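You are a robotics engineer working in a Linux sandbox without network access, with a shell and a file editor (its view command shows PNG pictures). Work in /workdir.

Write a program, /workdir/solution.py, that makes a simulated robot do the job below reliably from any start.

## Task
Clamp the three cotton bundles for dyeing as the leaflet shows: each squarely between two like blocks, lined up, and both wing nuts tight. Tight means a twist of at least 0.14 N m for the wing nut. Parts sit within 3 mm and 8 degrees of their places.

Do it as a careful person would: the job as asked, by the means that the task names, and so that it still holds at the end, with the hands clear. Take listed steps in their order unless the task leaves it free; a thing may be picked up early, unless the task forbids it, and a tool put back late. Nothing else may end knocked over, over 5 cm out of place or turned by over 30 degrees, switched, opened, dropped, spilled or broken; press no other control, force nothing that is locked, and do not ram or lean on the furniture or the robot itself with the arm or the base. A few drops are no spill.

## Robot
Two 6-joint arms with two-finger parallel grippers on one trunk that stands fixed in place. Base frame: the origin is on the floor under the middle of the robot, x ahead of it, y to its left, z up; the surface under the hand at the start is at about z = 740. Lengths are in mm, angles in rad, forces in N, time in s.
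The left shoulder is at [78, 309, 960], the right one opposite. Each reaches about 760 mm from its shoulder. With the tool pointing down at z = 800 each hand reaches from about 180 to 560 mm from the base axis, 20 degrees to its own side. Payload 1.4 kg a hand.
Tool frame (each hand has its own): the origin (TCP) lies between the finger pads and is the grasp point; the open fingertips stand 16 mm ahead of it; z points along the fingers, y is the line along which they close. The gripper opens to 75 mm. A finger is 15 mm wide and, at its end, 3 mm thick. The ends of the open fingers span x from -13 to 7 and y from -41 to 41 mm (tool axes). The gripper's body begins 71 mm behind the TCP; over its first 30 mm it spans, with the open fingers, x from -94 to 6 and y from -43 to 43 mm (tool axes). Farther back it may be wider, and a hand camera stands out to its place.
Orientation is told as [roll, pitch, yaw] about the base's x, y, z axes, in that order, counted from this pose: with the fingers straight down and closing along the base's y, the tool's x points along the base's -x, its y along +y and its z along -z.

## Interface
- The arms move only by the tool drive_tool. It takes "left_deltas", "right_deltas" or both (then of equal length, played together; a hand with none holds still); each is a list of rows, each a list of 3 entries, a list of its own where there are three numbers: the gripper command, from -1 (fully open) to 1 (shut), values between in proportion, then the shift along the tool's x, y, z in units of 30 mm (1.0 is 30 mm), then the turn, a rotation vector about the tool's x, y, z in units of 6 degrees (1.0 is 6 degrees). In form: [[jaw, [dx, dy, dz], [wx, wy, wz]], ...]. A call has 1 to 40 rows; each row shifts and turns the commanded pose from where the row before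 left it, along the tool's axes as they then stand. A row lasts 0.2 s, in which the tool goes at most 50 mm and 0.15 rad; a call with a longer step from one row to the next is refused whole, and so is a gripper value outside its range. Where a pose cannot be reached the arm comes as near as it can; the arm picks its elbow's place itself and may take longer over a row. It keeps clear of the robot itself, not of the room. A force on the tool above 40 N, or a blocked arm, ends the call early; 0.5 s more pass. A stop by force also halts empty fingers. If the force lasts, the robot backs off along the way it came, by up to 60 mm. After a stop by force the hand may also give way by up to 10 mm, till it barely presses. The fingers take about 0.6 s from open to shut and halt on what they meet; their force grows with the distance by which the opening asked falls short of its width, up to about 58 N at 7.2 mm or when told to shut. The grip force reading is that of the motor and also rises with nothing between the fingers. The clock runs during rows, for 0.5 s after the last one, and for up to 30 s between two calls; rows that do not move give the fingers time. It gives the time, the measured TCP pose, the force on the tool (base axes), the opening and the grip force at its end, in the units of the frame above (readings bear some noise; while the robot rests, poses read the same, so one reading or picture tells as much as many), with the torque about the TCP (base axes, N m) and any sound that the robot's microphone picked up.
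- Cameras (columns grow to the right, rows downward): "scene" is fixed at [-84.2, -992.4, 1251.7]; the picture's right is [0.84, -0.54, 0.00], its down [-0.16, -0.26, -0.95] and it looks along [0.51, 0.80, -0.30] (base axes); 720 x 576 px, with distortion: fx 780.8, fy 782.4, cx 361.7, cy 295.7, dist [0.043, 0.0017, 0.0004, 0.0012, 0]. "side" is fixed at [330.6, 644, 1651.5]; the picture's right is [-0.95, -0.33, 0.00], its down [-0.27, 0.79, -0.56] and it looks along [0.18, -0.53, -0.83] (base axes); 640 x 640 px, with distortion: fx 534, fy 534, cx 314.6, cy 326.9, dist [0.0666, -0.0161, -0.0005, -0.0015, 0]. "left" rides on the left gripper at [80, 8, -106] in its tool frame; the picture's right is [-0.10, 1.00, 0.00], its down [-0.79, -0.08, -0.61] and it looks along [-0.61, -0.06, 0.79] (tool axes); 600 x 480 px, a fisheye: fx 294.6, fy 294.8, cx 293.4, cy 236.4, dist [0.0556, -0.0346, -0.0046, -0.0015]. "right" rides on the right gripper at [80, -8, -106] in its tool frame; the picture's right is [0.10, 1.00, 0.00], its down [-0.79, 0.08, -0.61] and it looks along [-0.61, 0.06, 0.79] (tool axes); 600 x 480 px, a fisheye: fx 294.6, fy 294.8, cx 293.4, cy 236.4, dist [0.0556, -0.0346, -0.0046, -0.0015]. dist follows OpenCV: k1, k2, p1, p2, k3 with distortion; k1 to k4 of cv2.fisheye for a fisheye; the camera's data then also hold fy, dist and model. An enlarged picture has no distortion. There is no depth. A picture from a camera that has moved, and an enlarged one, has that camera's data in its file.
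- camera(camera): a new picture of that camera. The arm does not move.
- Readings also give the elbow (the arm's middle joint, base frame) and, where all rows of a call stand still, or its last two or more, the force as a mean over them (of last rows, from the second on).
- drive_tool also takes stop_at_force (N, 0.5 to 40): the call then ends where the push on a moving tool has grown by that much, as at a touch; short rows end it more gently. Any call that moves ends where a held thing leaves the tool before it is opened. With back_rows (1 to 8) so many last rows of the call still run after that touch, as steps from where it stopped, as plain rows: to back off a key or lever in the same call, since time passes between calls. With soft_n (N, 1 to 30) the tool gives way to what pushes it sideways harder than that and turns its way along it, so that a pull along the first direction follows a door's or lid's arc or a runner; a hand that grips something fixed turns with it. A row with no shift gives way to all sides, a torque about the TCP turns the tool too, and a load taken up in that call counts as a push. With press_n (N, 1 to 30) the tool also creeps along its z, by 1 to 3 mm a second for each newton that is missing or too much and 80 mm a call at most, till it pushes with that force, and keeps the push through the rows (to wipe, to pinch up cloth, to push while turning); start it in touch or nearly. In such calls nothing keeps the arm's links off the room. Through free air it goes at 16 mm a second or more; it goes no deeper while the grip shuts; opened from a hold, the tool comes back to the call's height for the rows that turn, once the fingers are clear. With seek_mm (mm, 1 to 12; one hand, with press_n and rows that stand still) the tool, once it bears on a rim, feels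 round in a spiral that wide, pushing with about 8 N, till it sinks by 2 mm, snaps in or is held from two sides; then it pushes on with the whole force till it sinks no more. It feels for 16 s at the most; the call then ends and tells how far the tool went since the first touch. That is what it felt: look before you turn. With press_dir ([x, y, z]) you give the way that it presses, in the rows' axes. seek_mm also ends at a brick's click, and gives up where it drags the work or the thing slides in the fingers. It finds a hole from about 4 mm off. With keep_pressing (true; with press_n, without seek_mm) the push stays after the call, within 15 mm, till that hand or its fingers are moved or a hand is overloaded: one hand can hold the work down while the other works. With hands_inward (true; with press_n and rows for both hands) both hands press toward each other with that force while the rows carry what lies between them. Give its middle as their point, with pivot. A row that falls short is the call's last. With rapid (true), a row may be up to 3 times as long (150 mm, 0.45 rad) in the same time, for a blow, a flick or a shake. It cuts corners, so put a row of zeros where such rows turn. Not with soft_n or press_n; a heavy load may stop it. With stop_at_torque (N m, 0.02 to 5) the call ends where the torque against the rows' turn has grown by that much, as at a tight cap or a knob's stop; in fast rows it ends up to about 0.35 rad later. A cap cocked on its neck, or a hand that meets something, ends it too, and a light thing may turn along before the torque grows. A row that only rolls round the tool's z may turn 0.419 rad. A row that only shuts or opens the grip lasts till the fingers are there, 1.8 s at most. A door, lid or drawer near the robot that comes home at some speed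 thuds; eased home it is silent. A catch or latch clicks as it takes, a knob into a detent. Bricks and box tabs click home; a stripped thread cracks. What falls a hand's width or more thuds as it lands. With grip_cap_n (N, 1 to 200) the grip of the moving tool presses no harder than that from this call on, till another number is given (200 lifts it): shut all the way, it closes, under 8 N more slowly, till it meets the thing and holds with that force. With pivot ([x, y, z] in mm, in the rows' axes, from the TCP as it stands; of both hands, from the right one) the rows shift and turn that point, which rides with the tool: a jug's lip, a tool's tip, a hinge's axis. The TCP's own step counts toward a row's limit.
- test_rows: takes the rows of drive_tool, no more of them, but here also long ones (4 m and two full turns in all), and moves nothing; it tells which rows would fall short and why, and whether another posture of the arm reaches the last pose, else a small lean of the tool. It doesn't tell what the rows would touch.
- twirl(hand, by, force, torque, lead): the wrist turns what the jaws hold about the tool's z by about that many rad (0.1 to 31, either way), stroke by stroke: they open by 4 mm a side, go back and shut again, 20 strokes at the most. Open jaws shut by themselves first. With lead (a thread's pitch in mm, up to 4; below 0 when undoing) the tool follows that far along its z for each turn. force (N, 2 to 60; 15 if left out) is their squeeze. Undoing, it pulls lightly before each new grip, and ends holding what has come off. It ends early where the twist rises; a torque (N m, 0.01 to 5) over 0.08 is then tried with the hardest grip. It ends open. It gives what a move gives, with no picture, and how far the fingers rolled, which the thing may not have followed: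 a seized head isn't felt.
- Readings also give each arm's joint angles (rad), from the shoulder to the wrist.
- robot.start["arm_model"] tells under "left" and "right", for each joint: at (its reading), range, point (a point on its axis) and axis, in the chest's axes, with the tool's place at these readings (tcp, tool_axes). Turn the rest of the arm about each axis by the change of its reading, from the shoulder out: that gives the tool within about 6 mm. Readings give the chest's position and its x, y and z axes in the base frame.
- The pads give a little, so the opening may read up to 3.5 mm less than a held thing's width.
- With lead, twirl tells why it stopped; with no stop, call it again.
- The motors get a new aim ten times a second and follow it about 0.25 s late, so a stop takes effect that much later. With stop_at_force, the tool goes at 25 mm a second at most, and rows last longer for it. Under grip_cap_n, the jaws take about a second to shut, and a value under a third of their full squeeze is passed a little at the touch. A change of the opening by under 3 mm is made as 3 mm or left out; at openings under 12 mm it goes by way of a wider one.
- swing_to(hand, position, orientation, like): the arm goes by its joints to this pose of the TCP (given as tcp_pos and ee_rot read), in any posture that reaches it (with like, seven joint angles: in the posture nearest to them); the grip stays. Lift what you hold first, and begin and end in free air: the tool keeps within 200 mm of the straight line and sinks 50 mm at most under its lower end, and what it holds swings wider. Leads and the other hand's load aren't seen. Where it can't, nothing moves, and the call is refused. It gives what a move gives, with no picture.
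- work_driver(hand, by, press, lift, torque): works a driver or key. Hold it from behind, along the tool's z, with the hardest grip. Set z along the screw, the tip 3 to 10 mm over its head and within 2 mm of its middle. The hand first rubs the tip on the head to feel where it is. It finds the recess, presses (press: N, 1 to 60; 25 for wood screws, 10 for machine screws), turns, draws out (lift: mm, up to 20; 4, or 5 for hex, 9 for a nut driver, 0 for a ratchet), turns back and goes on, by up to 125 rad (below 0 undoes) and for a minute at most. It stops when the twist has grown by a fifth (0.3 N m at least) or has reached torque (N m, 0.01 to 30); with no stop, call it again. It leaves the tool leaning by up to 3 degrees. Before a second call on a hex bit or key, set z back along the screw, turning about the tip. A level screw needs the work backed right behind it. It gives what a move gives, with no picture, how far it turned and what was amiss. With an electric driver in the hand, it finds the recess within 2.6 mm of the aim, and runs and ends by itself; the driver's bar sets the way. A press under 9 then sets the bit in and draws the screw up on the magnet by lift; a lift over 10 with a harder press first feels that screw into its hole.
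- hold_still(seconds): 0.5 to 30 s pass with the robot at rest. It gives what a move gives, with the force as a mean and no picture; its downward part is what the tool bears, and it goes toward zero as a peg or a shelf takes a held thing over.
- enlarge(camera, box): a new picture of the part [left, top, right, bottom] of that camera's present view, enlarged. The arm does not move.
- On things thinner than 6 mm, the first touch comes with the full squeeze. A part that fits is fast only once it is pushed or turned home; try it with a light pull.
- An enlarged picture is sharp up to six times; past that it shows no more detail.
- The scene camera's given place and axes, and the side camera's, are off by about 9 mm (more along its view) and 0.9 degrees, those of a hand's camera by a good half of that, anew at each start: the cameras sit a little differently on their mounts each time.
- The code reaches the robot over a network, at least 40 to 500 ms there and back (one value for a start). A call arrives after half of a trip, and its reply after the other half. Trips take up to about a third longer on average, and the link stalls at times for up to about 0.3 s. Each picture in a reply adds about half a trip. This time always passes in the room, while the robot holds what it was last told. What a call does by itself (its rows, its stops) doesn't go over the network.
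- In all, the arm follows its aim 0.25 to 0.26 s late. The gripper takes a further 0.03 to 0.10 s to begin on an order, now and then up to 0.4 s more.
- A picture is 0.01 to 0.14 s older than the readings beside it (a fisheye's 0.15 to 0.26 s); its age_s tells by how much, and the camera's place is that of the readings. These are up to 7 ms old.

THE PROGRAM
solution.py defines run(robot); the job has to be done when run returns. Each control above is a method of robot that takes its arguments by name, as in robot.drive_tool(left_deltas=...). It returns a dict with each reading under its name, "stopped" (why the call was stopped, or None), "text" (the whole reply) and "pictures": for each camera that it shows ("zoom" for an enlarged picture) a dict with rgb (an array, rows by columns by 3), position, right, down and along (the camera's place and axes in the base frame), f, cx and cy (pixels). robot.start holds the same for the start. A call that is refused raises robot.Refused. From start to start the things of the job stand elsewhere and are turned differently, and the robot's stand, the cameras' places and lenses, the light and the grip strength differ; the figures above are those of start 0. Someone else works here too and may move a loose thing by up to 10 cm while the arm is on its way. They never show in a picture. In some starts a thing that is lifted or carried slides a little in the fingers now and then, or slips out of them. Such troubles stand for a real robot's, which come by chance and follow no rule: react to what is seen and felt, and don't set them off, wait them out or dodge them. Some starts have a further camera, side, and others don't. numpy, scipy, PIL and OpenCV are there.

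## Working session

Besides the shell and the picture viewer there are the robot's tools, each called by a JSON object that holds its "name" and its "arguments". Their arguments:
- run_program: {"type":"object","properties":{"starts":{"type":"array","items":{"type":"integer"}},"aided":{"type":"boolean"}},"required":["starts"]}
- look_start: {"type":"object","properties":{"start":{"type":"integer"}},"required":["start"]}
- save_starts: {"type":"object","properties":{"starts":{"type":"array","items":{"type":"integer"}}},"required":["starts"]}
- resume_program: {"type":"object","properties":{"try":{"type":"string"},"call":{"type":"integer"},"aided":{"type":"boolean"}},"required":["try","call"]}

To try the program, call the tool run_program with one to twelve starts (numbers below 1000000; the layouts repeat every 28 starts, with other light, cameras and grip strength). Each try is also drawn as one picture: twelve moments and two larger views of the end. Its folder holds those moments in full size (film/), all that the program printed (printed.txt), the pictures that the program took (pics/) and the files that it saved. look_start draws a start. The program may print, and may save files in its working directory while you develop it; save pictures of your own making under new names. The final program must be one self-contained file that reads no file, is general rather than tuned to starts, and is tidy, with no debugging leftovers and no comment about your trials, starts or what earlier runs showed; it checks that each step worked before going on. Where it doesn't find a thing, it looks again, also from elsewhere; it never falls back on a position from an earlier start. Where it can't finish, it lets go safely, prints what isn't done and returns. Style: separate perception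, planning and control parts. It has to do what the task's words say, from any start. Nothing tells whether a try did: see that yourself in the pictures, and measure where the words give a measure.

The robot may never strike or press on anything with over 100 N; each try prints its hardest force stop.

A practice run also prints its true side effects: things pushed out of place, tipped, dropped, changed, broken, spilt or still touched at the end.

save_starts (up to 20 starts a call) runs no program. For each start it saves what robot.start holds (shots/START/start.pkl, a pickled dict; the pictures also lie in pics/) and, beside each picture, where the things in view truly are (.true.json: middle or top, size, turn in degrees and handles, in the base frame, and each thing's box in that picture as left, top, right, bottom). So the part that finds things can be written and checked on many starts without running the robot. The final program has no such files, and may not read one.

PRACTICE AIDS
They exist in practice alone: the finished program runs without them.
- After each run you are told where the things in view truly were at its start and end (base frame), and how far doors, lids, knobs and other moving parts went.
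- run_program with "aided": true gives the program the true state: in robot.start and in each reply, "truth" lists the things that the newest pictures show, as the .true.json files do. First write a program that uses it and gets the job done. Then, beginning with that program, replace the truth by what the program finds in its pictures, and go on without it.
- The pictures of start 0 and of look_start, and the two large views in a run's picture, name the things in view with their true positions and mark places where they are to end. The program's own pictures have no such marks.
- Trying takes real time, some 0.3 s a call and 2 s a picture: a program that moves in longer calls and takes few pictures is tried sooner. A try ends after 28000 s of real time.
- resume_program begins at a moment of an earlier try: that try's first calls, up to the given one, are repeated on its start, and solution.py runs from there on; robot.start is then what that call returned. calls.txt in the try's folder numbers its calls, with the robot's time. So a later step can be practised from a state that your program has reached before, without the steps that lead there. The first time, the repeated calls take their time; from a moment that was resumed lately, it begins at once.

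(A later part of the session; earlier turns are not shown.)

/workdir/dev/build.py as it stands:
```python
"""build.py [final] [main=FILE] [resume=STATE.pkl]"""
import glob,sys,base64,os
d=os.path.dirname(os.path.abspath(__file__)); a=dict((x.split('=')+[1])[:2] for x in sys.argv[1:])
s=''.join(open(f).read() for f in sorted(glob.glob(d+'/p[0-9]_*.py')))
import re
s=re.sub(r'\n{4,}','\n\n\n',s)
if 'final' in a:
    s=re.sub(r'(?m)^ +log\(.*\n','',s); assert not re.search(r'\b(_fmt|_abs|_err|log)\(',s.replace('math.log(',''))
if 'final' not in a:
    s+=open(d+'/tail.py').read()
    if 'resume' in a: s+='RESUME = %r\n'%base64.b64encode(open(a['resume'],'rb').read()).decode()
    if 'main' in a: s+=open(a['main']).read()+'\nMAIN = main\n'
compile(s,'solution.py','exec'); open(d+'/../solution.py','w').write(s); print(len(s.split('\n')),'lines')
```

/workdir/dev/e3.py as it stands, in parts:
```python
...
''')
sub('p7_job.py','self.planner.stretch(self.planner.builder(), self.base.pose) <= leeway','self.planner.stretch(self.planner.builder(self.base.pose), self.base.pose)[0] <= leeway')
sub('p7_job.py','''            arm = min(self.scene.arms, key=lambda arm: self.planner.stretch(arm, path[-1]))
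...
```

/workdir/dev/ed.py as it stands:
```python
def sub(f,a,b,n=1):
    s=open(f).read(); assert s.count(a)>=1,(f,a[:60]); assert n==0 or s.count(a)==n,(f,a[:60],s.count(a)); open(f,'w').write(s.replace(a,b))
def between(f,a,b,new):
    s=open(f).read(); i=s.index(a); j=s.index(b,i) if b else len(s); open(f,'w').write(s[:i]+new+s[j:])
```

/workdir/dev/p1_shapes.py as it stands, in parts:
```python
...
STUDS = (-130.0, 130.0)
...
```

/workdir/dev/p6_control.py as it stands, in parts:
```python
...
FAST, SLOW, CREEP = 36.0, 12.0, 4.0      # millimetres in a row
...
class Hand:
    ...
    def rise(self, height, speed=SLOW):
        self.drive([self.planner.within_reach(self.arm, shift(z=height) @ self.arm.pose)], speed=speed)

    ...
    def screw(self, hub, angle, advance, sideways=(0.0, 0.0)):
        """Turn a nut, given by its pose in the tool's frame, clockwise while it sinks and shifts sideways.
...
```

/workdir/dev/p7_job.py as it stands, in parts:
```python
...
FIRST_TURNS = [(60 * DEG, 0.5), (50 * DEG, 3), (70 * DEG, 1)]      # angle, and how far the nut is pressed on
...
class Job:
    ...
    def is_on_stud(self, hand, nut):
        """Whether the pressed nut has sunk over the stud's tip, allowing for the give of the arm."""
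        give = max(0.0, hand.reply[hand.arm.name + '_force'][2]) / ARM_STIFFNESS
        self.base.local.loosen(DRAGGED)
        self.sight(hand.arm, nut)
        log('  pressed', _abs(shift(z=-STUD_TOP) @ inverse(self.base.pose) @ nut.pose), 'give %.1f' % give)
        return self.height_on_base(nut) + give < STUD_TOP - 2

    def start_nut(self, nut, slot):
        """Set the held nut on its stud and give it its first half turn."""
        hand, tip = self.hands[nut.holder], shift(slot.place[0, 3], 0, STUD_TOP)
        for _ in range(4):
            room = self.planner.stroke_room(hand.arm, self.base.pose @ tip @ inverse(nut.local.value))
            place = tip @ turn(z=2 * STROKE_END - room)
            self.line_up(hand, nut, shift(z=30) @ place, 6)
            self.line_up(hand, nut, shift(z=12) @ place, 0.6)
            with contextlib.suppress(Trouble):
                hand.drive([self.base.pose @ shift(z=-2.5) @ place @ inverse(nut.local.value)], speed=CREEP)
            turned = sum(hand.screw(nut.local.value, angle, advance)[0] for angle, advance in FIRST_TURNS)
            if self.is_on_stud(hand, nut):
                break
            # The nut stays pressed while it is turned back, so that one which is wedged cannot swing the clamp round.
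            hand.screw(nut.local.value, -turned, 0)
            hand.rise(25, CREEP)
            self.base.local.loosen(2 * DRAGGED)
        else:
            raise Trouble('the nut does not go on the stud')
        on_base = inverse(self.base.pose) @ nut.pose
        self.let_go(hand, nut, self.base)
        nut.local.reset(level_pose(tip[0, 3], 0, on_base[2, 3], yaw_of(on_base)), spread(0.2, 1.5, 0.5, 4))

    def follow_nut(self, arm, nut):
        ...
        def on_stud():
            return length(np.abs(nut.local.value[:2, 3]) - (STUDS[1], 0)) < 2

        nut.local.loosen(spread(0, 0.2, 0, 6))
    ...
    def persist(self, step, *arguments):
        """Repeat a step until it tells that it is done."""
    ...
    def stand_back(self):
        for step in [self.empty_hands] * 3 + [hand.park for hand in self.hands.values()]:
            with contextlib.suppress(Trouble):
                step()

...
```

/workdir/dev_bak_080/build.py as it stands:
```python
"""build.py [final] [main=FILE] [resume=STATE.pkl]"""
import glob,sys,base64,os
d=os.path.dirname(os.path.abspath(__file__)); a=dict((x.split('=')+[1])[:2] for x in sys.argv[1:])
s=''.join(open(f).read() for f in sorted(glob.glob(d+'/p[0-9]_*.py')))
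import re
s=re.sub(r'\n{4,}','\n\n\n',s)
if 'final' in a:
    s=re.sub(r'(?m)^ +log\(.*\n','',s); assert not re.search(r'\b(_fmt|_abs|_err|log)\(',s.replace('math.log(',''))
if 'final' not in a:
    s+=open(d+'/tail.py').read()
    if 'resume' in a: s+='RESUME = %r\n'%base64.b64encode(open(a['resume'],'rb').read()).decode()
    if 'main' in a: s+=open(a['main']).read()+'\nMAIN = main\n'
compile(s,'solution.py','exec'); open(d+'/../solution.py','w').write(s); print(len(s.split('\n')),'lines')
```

```bash
cd /workdir/dev; export OMP_NUM_THREADS=1 OPENBLAS_NUM_THREADS=1; python - <<'E'
from ed import *
f='p7_job.py'
sub(f,'''            turned = sum(hand.screw(nut.local.value, angle, advance)[0] for angle, advance in FIRST_TURNS)
            if self.is_on_stud(hand, nut):
                break
            # The nut stays pressed while it is turned back, so that one which is wedged cannot swing the clamp round.
            hand.screw(nut.local.value, -turned, 0)
            hand.rise(25, CREEP)
''','''            if self.catch_thread(hand, nut):
                break
            hand.rise(25, CREEP)
''')
sub(f,'''    def start_nut(self, nut, slot):
''','''    def catch_thread(self, hand, nut):
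        """Give the pressed nut half a turn; tells whether it is then on the stud.

        If it is not, it is turned back while still pressed, so that one which is wedged comes free.
        It may drop on to the thread meanwhile, and lifting it then would lift the clamp.
        """
        turned = sum(hand.screw(nut.local.value, angle, advance)[0] for angle, advance in FIRST_TURNS)
        if self.is_on_stud(hand, nut):
            return True
        turned_back = hand.screw(nut.local.value, -turned, 0)[0]
        if not self.is_on_stud(hand, nut):
            return False
        hand.screw(nut.local.value, -turned_back, 1.0)
        return True

    def start_nut(self, nut, slot):
''')
E
cat > m_nut.py <<'E'
def main(job):
    job.persist(job.fill)
    job.persist(job.tighten, job.slots[-1]); job.persist(job.check_bundles); job.stand_back()
E
python build.py main=m_nut.py resume=../runs/086_start314/state_0400.pkl; grep -E "VERDICT|clamped|TROUBLE" ../runs/086_start318/log.txt | cut -c1-200
```

```text
2591 lines
[54 125s] TROUBLE in take the square is not where it was
[54 125s] TROUBLE in supply the square is not where it was
[54 125s] TROUBLE in fill the square is not where it was
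[374 672s] TROUBLE in take stopped in row 5 (left hand): the held thing left the tool; the commanded pose is now the measured one
[374 672s] TROUBLE in supply stopped in row 5 (left hand): the held thing left the tool; the commanded pose is now the measured one
[374 672s] TROUBLE in fill stopped in row 5 (left hand): the held thing left the tool; the commanded pose is now the measured one
[396 734s] TROUBLE in take stopped in row 5 (left hand): the held thing left the tool; the commanded pose is now the measured one
[396 734s] TROUBLE in supply stopped in row 5 (left hand): the held thing left the tool; the commanded pose is now the measured one
[396 734s] TROUBLE in fill stopped in row 5 (left hand): the held thing left the tool; the commanded pose is now the measured one
[420 796s] VERDICT ro(0 1|-0) sq(-1 0|0) tr(1 -1|-0) bu(0 1|0) bu(-0 0|0) bu(-0 -1|0) ro(1 1|-0) sq(0 1|0) tr(0 -0|-1)
[480 898s] VERDICT ro(0 1|-0) sq(-1 0|0) tr(1 -1|-0) bu(0 1|0) bu(-0 0|0) bu(-0 -1|0) ro(1 1|-0) sq(0 1|0) tr(0 -0|-0) ba(1 -0|0)
[502 935s] VERDICT ro(0 1|-0) sq(-1 0|0) tr(-0 -1|-1) bu(-0 1|0) bu(-0 0|0) bu(-0 -1|0) ro(1 1|-0) sq(-0 1|0) tr(0 -0|-1) ba(1 -0|0) nu(-1 1|832)
[530 980s] VERDICT ro(0 -1|0) sq(-0 1|0) tr(1 -0|-0) bu(0 -1|0) bu(-0 0|1) bu(-0 1|1) ro(1 0|0) sq(0 1|0) tr(0 1|-0) ba(1 -0|0) nu(-1 -1|832) nu(-0 1|832)
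[687 1350s] VERDICT ro(0 -0|-0) sq(-0 0|0) tr(0 -0|-0) bu(0 -0|0) bu(-0 0|0) bu(1 -0|0) ro(1 1|0) sq(-0 0|0) tr(1 0|-0) ba(1 -0|0) nu(0 1|826) nu(0 0|832)
[748 1520s] TROUBLE in tighten the nut is not seen on its stud
[749 1520s] VERDICT ro(-0 -1|-0) sq(-1 0|1) tr(0 2|-0) bu(-0 -1|1) bu(-0 0|1) bu(0 2|1) ro(1 -1|0) sq(0 1|1) tr(1 3|-0) ba(-0 0|1) nu(0 -1|826) nu(1 1|828)
[834 1722s]   clamped bundle on the round block [ 0.5 -1.5]
[837 1727s]   clamped bundle on the square block [ 0.7 -0.6]
[840 1732s]   clamped bundle on the triangle block [0.5 0.9]
[843 1739s] VERDICT ro(0 -0|-0) sq(-1 1|0) tr(0 2|-0) bu(-0 -1|0) bu(0 0|1) bu(-0 2|0) ro(1 1|0) sq(-1 1|0) tr(1 3|-0) ba(0 1|0) nu(-0 -0|826) nu(-0 1|826)
```

{"name": "resume_program", "arguments": {"try": "086_start314", "call": 400, "aided": true}}

```text
start 314: the program ran to its end; ended at 1108 s after 191 calls; force stops 0; side effects: none; picture: runs/088_start314/film.png
truly, at the start (base frame, mm): dye clamp base middle [486.0, 227.0, 784.0], turned 79.0 degrees; round resist block middle [303.0, 360.0, 748.0], turned -53.0 degrees; round resist block middle [366.0, 436.0, 748.0], turned -92.0 degrees; folded cotton bundle middle [336.0, 2.0, 750.0], turned -107.0 degrees; square resist block middle [452.0, 499.0, 748.0], turned -50.0 degrees; square resist block middle [544.0, 612.0, 748.0], turned -80.0 degrees; folded cotton bundle middle [559.0, -117.0, 750.0], turned -111.0 degrees; triangle resist block middle [321.0, 546.0, 748.0], turned -53.0 degrees; triangle resist block middle [446.0, 425.0, 748.0], turned -85.0 degrees; folded cotton bundle middle [520.0, -247.0, 750.0], turned -68.0 degrees; clamp bar middle [618.0, 165.0, 746.0], turned 99.0 degrees; wing nut middle [346.0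, -82.0, 750.0], turned -138.0 degrees; wing nut middle [388.0, -159.0, 750.0], turned -77.0 degrees
truly, at the end (base frame, mm): dye clamp base middle [481.0, 233.0, 784.0], turned 76.0 degrees; round resist block middle [462.0, 160.0, 796.0], turned -107.0 degrees; round resist block middle [463.0, 159.0, 760.0], turned -68.0 degrees; folded cotton bundle middle [463.0, 160.0, 778.0], turned 165.0 degrees; square resist block middle [481.0, 233.0, 760.0], turned -104.0 degrees; square resist block middle [480.0, 233.0, 796.0], turned -105.0 degrees; folded cotton bundle middle [500.0, 306.0, 778.0], turned 164.0 degrees; triangle resist block middle [508.0, 311.0, 796.0], turned -45.0 degrees; triangle resist block middle [508.0, 310.0, 760.0], turned -45.0 degrees; folded cotton bundle middle [480.0, 233.0, 778.0], turned 76.0 degrees; clamp bar middle [482.0, 234.0, 810.0], turned 76.0 degrees; wing nut middle [449.0, 108.0, 832.0], turned 149.0 degrees; wing nut middle [514.0, 359.0, 826.0], turned -56.0 degrees; centre medallion middle [405.0, -665.0, 744.0], turned -90.0 degrees; red fabric petal middle [351.0, -765.0, 746.0], turned -88.0 degrees; blue fabric petal middle [456.0, -766.0, 746.0], turned -79.0 degrees
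ro(-0 -0|-0) sq(0 0|0) tr(-0 -0|-1) bu(1 -0|-1) bu(-0 1|0) bu(-1 -1|-2) ro(1 1|-0) sq(-0 1|-1) tr(1 -0|-1) ba(1 -1|0) nu(1 1|832) nu(0 -2|826)
calls 591 sim 1107.3 cpu 63 missing []
```

```bash
cd /workdir; grep -E "^\[(74[1-9]|75[0-2]) " runs/086_start318/log.txt | cut -c1-200; echo;  grep -E "^\[(50[4-9]|510) " runs/086_start314/log.txt | cut -c1-200; grep -l "not seen on its stud" runs/08[2-8]*/log.txt
```

```text
[741 1509s] drive_tool left 3  [378.0, 375.0, 841.2] F [1.98, 1.12, -0.05] T [-0.03, 0.03, -0.01] w 48.3 0.1 J -0.26 0.30 0.00 2.03 0.77 1.78 1.55 
[742 1511s] drive_tool left 6 {'grip_cap_n': 200} [378.4, 375.5, 841.1] F [-0.61, 0.16, -0.07] T [0.02, -0.03, 0.03] w 34.4 60.0 J -0.26 0.30 0.00 2.04 0.76 1.78 1.55 
[743 1518s] drive_tool left 30 {'stop_at_torque': 0.15} [380.6, 383.6, 841.2] F [-0.63, -1.19, -0.02] T [0.08, 0.02, -0.01] w 34.4 60.4 J -0.27 0.31 0.00 2.02 0.77 1.28 -1.61 
[744 1519s] drive_tool left 4  [380.6, 383.4, 840.6] F [-0.01, -0.5, 1.59] T [0.03, 0.02, 0.0] w 34.4 60.2 J -0.27 0.31 0.00 2.02 0.77 1.28 -1.61 
[745 1520s] drive_tool left 3  [380.4, 382.4, 840.9] F [-0.97, -0.47, 0.25] T [0.0, -0.05, 0.01] w 48.3 0.1 J -0.27 0.31 0.00 2.02 0.78 1.28 -1.61 
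[746 1520s]   measure #1112 bar 9 OK sup 0.93 shown 0.23 d 272 (1.6 -0.4 -1.5|0.1 0.2 -0.1) onbase est (0.6 -0.7 63.8 yaw -180.0 tilt 0.2) true (0.0 0.0 64.0 yaw 1.0 tilt 0.0) 0
[746 1520s]   measure #1114 nut 12 OK sup 0.76 shown 1.00 d 156 (1.9 0.5 0.5|-0.5 -0.3 0.2) onbase est (130.3 -2.1 79.4 yaw -101.2 tilt 0.4) true (130.7 0.9 79.0 yaw -100.0 tilt 0.0) 0
[746 1520s]   measure #1115 base 10 FAIL sup 0.00 shown 0.01 d 306 (0.0 0.0 0.0|0.0 0.0 0.0) 
[747 1520s]   measure #1116 bar 9 OK sup 0.88 shown 0.38 d 271 (0.2 -0.0 0.4|-0.7 -0.5 0.2) onbase est (0.6 -0.7 63.8 yaw -180.0 tilt 0.2) true (0.0 0.0 64.0 yaw 1.0 tilt 0.0) 0
[747 1520s]   measure #1117 base 10 OK sup 0.96 shown 0.18 d 303 (1.4 -2.2 1.8|-1.0 0.1 -0.4) err [-5.2  4.6  1.5] 0.5
[748 1520s]   measure #1118 bar 9 OK sup 0.91 shown 0.24 d 271 (1.5 0.1 -2.0|-0.4 0.4 0.4) onbase est (0.5 -0.7 63.8 yaw -180.0 tilt 0.2) true (0.0 0.0 64.0 yaw 1.0 tilt 0.0) 0
[748 1520s]   measure #1145 nut 12 OK sup 0.76 shown 1.00 d 155 (-2.1 0.5 -1.7|0.4 -0.6 -25.2) onbase est (130.1 -2.1 79.4 yaw 79.9 tilt 0.7) true (130.7 0.9 79.0 yaw -100.0 tilt 0.0) 0
[748 1520s] TROUBLE in tighten the nut is not seen on its stud
[748 1520s] > recover
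[749 1520s] VERDICT ro(-0 -1|-0) sq(-1 0|1) tr(0 2|-0) bu(-0 -1|1) bu(-0 0|1) bu(0 2|1) ro(1 -1|0) sq(0 1|1) tr(1 3|-0) ba(-0 0|1) nu(0 -1|826) nu(1 1|828)
[749 1520s] CHECKPOINT tighten wing nut by the triangle blocks
[750 1548s] drive_tool left 34  [379.9, 380.0, 872.7] F [-0.22, 0.29, 0.82] T [-0.02, 0.0, 0.04] w 48.3 0.1 J -0.28 0.27 0.00 1.93 0.91 1.77 1.54 
[751 1548s]   measure #1148 bar 9 OK sup 0.98 shown 0.14 d 156 (0.1 0.2 0.9|-0.0 0.1 0.3) onbase est (0.5 -0.7 63.8 yaw -180.0 tilt 0.2) true (0.0 0.0 64.0 yaw 1.0 tilt 0.0) 0
[751 1548s]   measure #1149 nut 12 OK sup 0.75 shown 1.00 d 176 (0.5 -0.6 -1.0|-0.5 1.0 -1.1) onbase est (130.0 -1.8 79.1 yaw 78.9 tilt 0.1) true (130.7 0.9 79.0 yaw -100.0 tilt 0.0) 0
[751 1548s]   measure #1150 base 10 FAIL sup 0.00 shown 0.02 d 220 (0.0 0.0 0.0|0.0 0.0 0.0) 
[751 1548s]   nut (130.0 -1.8 79.1 yaw 78.9 tilt 0.1) base (428.2 262.0 741.6 yaw 115.1 tilt 0.8)
[752 1548s]   measure #1153 bar 9 OK sup 0.99 shown 0.13 d 156 (0.6 0.0 0.6|0.0 0.0 -0.0) onbase est (0.5 -0.6 63.9 yaw -180.0 tilt 0.2) true (0.0 0.0 64.0 yaw 1.0 tilt 0.0) 0
[752 1548s]   measure #1154 nut 12 OK sup 0.76 shown 1.00 d 176 (0.2 -0.7 -0.6|-0.2 0.2 -0.4) onbase est (130.1 -1.7 79.1 yaw 78.4 tilt 0.1) true (130.7 0.9 79.0 yaw -100.0 tilt 0.0) 0
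[752 1548s]   measure #1155 base 10 FAIL sup 0.00 shown 0.02 d 219 (0.0 0.0 0.0|0.0 0.0 0.0) 
[752 1548s]   nut (130.1 -1.7 79.1 yaw 78.4 tilt 0.1) base (428.3 262.0 741.6 yaw 115.1 tilt 0.8)

[504 913s] drive_tool left 6 {'grip_cap_n': 200} [497.1, 95.2, 842.7] F [-0.9, 0.18, 0.07] T [-0.05, -0.04, -0.02] w 34.5 49.8 J 0.42 0.87 0.00 1.11 1.13 1.77 1.64 
[505 921s] drive_tool left 30 {'stop_at_torque': 0.15} [497.4, 100.2, 842.5] F [-2.67, 1.41, 0.22] T [-0.03, -0.13, 0.05] w 34.5 50.0 J 0.43 0.85 0.00 1.14 1.08 1.31 -1.49 
[506 922s] drive_tool left 4  [497.5, 100.1, 842.1] F [-3.76, 1.45, -0.04] T [-0.03, -0.13, 0.02] w 34.5 49.9 J 0.43 0.85 0.00 1.14 1.08 1.31 -1.49 
[507 924s] drive_tool left 3  [497.4, 100.5, 841.3] F [1.7, -0.82, -0.19] T [-0.01, -0.02, 0.01] w 47.5 0.1 J 0.43 0.85 0.00 1.14 1.07 1.31 -1.50 
[508 924s]   measure #805 bar 9 OK sup 0.76 shown 0.13 d 135 (7.7 1.4 0.7|0.1 -0.0 0.1) onbase est (0.5 -0.4 64.0 yaw 0.1 tilt 0.1) true (0.0 0.0 64.0 yaw -0.0 tilt 0.0) 0
[508 924s]   measure #806 nut 11 FAIL sup 0.44 shown 0.98 d 142 (2.3 -4.8 0.7|-0.3 -0.3 5.6) 
[508 924s]   measure #807 base 10 FAIL sup 0.00 shown 0.01 d 194 (0.0 0.0 0.0|0.0 0.0 0.0) 
[509 924s]   measure #808 bar 9 OK sup 0.90 shown 0.29 d 135 (1.8 -0.4 0.9|0.0 -0.5 -0.3) onbase est (0.5 -0.4 64.0 yaw 0.1 tilt 0.1) true (0.0 0.0 64.0 yaw -0.0 tilt 0.0) 0
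[509 924s]   measure #809 base 10 OK sup 0.81 shown 0.06 d 194 (-0.1 0.3 -0.2|0.1 0.1 0.1) err [-3.8 13.9 -0.2] -0.2
[510 924s]   measure #810 bar 9 OK sup 0.83 shown 0.13 d 135 (-0.0 0.3 -0.1|0.0 0.0 0.2) onbase est (0.5 -0.4 64.0 yaw 0.1 tilt 0.1) true (0.0 0.0 64.0 yaw -0.0 tilt 0.0) 0
[510 924s]   measure #837 nut 11 OK sup 0.73 shown 0.95 d 144 (-4.0 7.7 -1.7|-0.5 -0.8 7.0) onbase est (-138.3 0.3 79.6 yaw 67.0 tilt 0.9) true (-130.1 1.7 79.0 yaw 68.0 tilt 0.0) 0
[510 924s] TROUBLE in tighten the nut is not seen on its stud
[510 924s] > recover
runs/082_start305/log.txt
runs/086_start314/log.txt
runs/086_start318/log.txt
```

```bash
cd /workdir/dev; python - <<'E'
from ed import *
sub('p7_job.py',"(STUDS[1], 0)) < 2\n","(STUDS[1], 0)) < 3\n")
E
python build.py final; cd ..; awk 'length>120 {print FILENAME": "FNR": "length}' solution.py; python -m pyflakes solution.py 2>&1 | head; cat dev/p0_geometry.py dev/p1_shapes.py
```

```text
2446 lines
python3.13: No module named pyflakes
"""Clamp three cotton bundles between like resist blocks, as the dye clamp's leaflet shows.

The file has five parts: geometry, shapes of the parts, perception, planning and control,
and the job itself.  Lengths are in mm, angles in rad; a pose is a 4 x 4 matrix.
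"""
import contextlib
import functools
import itertools
import math
from dataclasses import dataclass, field

import cv2
import numpy as np
from scipy.ndimage import gaussian_filter1d
from scipy.spatial import ConvexHull
from scipy.spatial.transform import Rotation

# ======================================================================================
# Geometry
# ======================================================================================

TABLE_Z = 740.0
DEG = math.pi / 180
FINGERS_DOWN = np.diag([-1.0, 1.0, -1.0])


def rotation(vector):
    return cv2.Rodrigues(np.asarray(vector, float))[0]


def rotation_vector(matrix):
    return Rotation.from_matrix(matrix).as_rotvec()


def pose(rot=None, position=(0, 0, 0)):
    out = np.eye(4)
    if rot is not None:
        out[:3, :3] = rot
    out[:3, 3] = position
    return out


def shift(x=0.0, y=0.0, z=0.0):
    return pose(None, (x, y, z))


def turn(x=0.0, y=0.0, z=0.0):
    return pose(rotation((x, y, z)))


def level_pose(x, y, z, yaw):
    return pose(rotation((0, 0, yaw)), (x, y, z))


def tool_pose(position, yaw, pitch=0.0):
    """The tool heading along yaw, its fingers raised forward from straight down by pitch."""
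    return pose(rotation((0, 0, yaw)) @ rotation((0, -pitch, 0)) @ FINGERS_DOWN, position)


def inverse(t):
    return pose(t[:3, :3].T, -t[:3, :3].T @ t[:3, 3])


def apply(t, points):
    return np.asarray(points, float) @ t[:3, :3].T + t[:3, 3]


def twist_pose(twist):
    return pose(rotation(twist[3:]), twist[:3])


def twist_between(a, b):
    """The shift and turn, in a's axes, that lead from pose a to pose b."""
    step = inverse(a) @ b
    return np.r_[step[:3, 3], rotation_vector(step[:3, :3])]


def adjoint(t):
    """The matrix that takes a twist in the axes of pose t to the axes in which t is given."""
    out = np.zeros((6, 6))
    out[:3, :3] = out[3:, 3:] = t[:3, :3]
    out[:3, 3:] = np.cross(t[:3, 3], t[:3, :3].T).T
    return out


def blend(a, b, share):
    return a @ twist_pose(twist_between(a, b) * share)


def yaw_of(t):
    return math.atan2(t[1, 0], t[0, 0])


def tilt_of(t):
    return math.acos(min(1.0, abs(t[2, 2])))


def flat_on_table(t):
    return level_pose(*t[:2, 3], TABLE_Z, yaw_of(t))


def wrap(angle, period=2 * math.pi):
    return (angle + period / 2) % period - period / 2


def heading(yaw):
    return np.array([math.cos(yaw), math.sin(yaw), 0.0])


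def length(vector):
    return float(np.linalg.norm(vector))


def nearest(points, others):
    return float(np.linalg.norm(points[:, None] - others, axis=2).min())


def unit(vectors):
    return vectors / (np.linalg.norm(vectors, axis=-1, keepdims=True) + 1e-12)



# ======================================================================================
# Shapes
# ======================================================================================

class Solid:
    """A convex body with sample points along its edges; a bevel takes so much off the sharp ones."""

    def __init__(self, vertices, spacing=2.5, bevel=0.0):
        self.vertices = np.asarray(vertices, float)
        hull = ConvexHull(self.vertices)
        self.planes = np.unique(hull.equations.round(5), axis=0)
        points, tangents, normals = [], [], []
        for face, (corners, neighbours) in enumerate(zip(hull.simplices, hull.neighbors)):
            for k, other in enumerate(neighbours):
                pair = hull.equations[[face, other], :3]
                if other < face or pair[0] @ pair[1] > 0.99999:
                    continue
                a, b = self.vertices[np.delete(corners, k)]
                count = max(1, round(length(b - a) / spacing))
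                points += [a + (b - a) * (i + 0.5) / count for i in range(count)]
                tangents += [unit(b - a)] * count
                normals += [pair] * count
        self.points, self.tangents, self.normals = map(np.array, (points, tangents, normals))
        self.sharp = (self.normals[:, 0] * self.normals[:, 1]).sum(1) < 0.75
        self.points -= bevel * unit(self.normals.sum(1)) * self.sharp[:, None]

    def keep_edges(self, kept):
        self.points, self.tangents, self.normals, self.sharp = (
            rows[kept] for rows in (self.points, self.tangents, self.normals, self.sharp))

    def distance(self, points):
        """About how far the points lie outside; negative inside."""
        return (points @ self.planes[:, :3].T + self.planes[:, 3]).max(-1)

    def hides(self, eye, points, margin):
        """Which of the lines of sight from the eye to the points pass through the body."""
        at_eye = self.planes[:, :3] @ eye + self.planes[:, 3] - margin
        slope = (points - eye) @ self.planes[:, :3].T
        cross = -at_eye / np.where(np.abs(slope) < 1e-9, 1e-9, slope)
        enter = np.where(slope < 0, cross, 0).max(1)
        leave = np.where(slope >= 0, cross, 1).min(1)
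        return enter < np.minimum(leave, 1)


def polygon(corners, radius, centre=(0, 0), phase=0.0):
    angles = phase + np.arange(corners) * 2 * math.pi / corners
    return np.c_[np.cos(angles), np.sin(angles)] * radius + centre


def circle(radius, centre=(0, 0), corners=32):
    return polygon(corners, radius * (1 + 4 / corners ** 2), centre)


def rectangle(x, y, centre=(0, 0)):
    return np.array([(x, y), (-x, y), (-x, -y), (x, -y)]) / 2 + centre


def triangle(side, centre=(0, 0)):
    return polygon(3, side / math.sqrt(3), centre, math.pi / 2)


def loft(lower, bottom, upper, top, spacing=2.5, bevel=0.0):
    return Solid([(*corner, bottom) for corner in lower] + [(*corner, top) for corner in upper], spacing, bevel)


def prism(outline, bottom, top, spacing=2.5, bevel=0.0):
    return loft(outline, bottom, outline, top, spacing, bevel)


def rim(outline, z, spacing=2.5):
    """Rows of point and tangent along the rim of a recess in an upper face."""
    solid = prism(outline, z - 5, z, spacing)
    return np.c_[solid.points, solid.tangents][solid.points[:, 2] > z - 1e-6]


@dataclass(eq=False)
class Shape:
    """A kind of thing.  A part's origin is the middle of its underside."""
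    name: str
    solids: list
    symmetry: float = 2 * math.pi        # the least turn about z that leaves it alike
    rims: list = field(default_factory=list)
    rods: list = field(default_factory=list)        # upright steel: x, y, bottom, top, radius
    coloured: int = 1                    # so many of the solids have the thing's own colour
    outline_only: bool = False           # the edges between its own faces cannot be made out

    def __post_init__(self):
        self.bodies = self.solids + [prism(circle(r, (x, y), 8), bottom, top) for x, y, bottom, top, r in self.rods]
        self.corners = np.vstack([body.vertices for body in self.bodies])
        self.points = np.vstack([body.points for body in self.bodies])
        self.height = float(self.corners[:, 2].max())
        self.radius = float(np.linalg.norm(self.corners[:, :2], axis=1).max())

    def edges(self, eye):
        """Rows for the edges seen from the eye: point, tangent, way out of the outline, rod's radius."""
        rows = [np.c_[points, np.zeros((len(points), 4))] for points in self.rims]
        for index, solid in enumerate(self.solids):
            facing = np.einsum('nk,nfk->nf', unit(eye - solid.points), solid.normals)
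            outline = (facing > 0).sum(1) == 1
            outward = solid.normals.sum(1) * outline[:, None] * (index < self.coloured)
            seen = outline | (solid.sharp & (facing.min(1) > 0.08) & (not self.outline_only))
            rows.append(np.c_[solid.points, solid.tangents, outward, np.zeros(len(seen))][seen])
        rows = np.vstack(rows)
        if len(self.bodies) > 1:
            rows = rows[~self.hides(eye, rows[:, :3])]
        rods = [(x, y, z, 0, 0, 1, 0, 0, 0, r) for x, y, bottom, top, r in self.rods
                for z in np.arange(bottom + 5, top - 3, 2.0)]
        return np.vstack([rows, np.reshape(rods, (-1, 10))])

    def likenesses(self):
        """Turns about z that leave the shape alike; eighteen for a round one."""
        step = max(self.symmetry, math.pi / 9)
        return [turn(z=k * step) for k in range(round(2 * math.pi / step))]

    def turned_like(self, place, wanted):
        """The shape at this place, under the pose that is turned most nearly like the wanted one."""
        angle = yaw_of(inverse(place) @ wanted)
        return place @ turn(z=angle - wrap(angle, self.symmetry))

    def hides(self, eye, points, margin=-0.2):
        return np.any([body.hides(eye, points, margin) for body in self.bodies], axis=0)

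    def distance(self, points):
        return np.min([body.distance(points) for body in self.bodies], axis=0)


BOARD_TOP, POCKET_FLOOR, STUD_TOP = 16.0, 12.0, 87.5
STUDS = (-130.0, 130.0)
POCKETS = {'round': (-76.0, 0.0), 'square': (0.0, 0.0), 'triangle': (76.0, -4.0)}
WING = [(4.8, 1.15), (12.55, 4.8), (18.0, 11.6), (18.0, 14.6), (14.95, 19.35), (10.05, 18.6), (4.8, 7.85)]
BAR_TOP, HUB_TOP, THREAD_PITCH = 76.0, 10.0, 1.0


def stud_end(x):
    """What stands out of the bar."""
    shank = prism(circle(2.85, (x, 0), 20), BAR_TOP, STUD_TOP - 1.8, 1.2)
    shank.keep_edges(np.abs(shank.tangents[:, 2]) > 0.5)
    tip = loft(circle(2.85, (x, 0), 20), STUD_TOP - 1.8, circle(1.95, (x, 0), 20), STUD_TOP)
    tip.keep_edges(tip.points[:, 2] > STUD_TOP - 1.5)
    return [shank, tip]


BASE = Shape(
    'base',
    [prism(rectangle(300, 72), 1, BOARD_TOP, 4)] + stud_end(STUDS[0]) + stud_end(STUDS[1]),
    rims=[rim(circle(19.6, POCKETS['round']), BOARD_TOP),
          rim(rectangle(34.4, 34.4, POCKETS['square']), BOARD_TOP, 3),
          rim(triangle(45.6, POCKETS['triangle']), BOARD_TOP, 3)],
    rods=[(x, 0, BOARD_TOP, BAR_TOP, 2.9) for x in STUDS])
BLOCKS = [Shape('round', [prism(circle(18.85, corners=48), 0, 16, bevel=0.3)], DEG),
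          Shape('square', [prism(rectangle(33.6, 33.6), 0, 16, bevel=0.4)], math.pi / 2),
          Shape('triangle', [prism(triangle(43.3), 0, 16, bevel=0.5)], 2 * math.pi / 3)]
BUNDLE = Shape('bundle', [prism(rectangle(52, 52), 0, 20, bevel=0.5)], math.pi / 2, outline_only=True)
BAR = Shape('bar', [prism(rectangle(300, 40), 0, 12, 3, bevel=0.45)], math.pi,
            [rim(circle(3.7, (x, 0), 20), 12) for x in STUDS])
NUT = Shape(
    'nut',
    [loft(circle(9.5), 1.4, circle(8.85), 2.05, 1.8),
     loft(circle(6.4, corners=24), 2.1, circle(5.88, corners=24), HUB_TOP, 1.6)]
    + [Solid([(side * x, y, z) for x, z in WING for y in (-1.55, 1.55)], 1.6) for side in (-1, 1)],
    math.pi, [rim(circle(3.32), HUB_TOP)], coloured=0)

# Cuts through a finger in the tool's frame: z, back x, front x, thickness.
FINGER = [(16.0, -6.5, 6.5, 2.5), (-12.8, -31.8, 7.8, 6.3), (-51.0, -65.0, 9.0, 21.3)]
FINGER_ROOT = [(-12.8, -38.0, 7.8, 6.3), (-42.0, -96.0, 9.0, 20.0), (-70.0, -96.0, 9.0, 26.0)]
WIDEST_OPENING = 75
PALM = Shape('palm', [prism(rectangle(107, 130, (-42.5, 0)), -102, -58, 12)])
WRIST_AND_CAMERA = [prism(rectangle(90, 80, (-44, 0)), -200, -102, 20),
                    prism(rectangle(30, 46, (86, 0)), -127, -94, 10)]


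def finger_solids(opening, cuts, spacing):
    return [Solid([(x, side * (opening / 2 + y), z) for z, back, front, thickness in pair
                   for x in (back, front) for y in (0, thickness)], spacing)
            for side in (-1, 1) for pair in zip(cuts, cuts[1:])]


@functools.lru_cache(maxsize=None)
def finger_shape(opening):
    """Both fingers as the hand's camera sees them, in the tool's frame."""
    solids = finger_solids(opening, FINGER, 2.5)
    for solid in solids:
        solid.keep_edges(np.abs(solid.points[:, 2] - FINGER[1][0]) > 0.1)
    return Shape('finger', solids, coloured=len(solids), outline_only=True)


@functools.lru_cache(maxsize=None)
def gripper_shape(opening):
    """The room that the whole hand takes, in the tool's frame."""
    fingers = finger_solids(opening, FINGER[:2], 7) + finger_solids(opening, FINGER_ROOT, 14)
    return Shape('gripper', fingers + PALM.solids + WRIST_AND_CAMERA)
```

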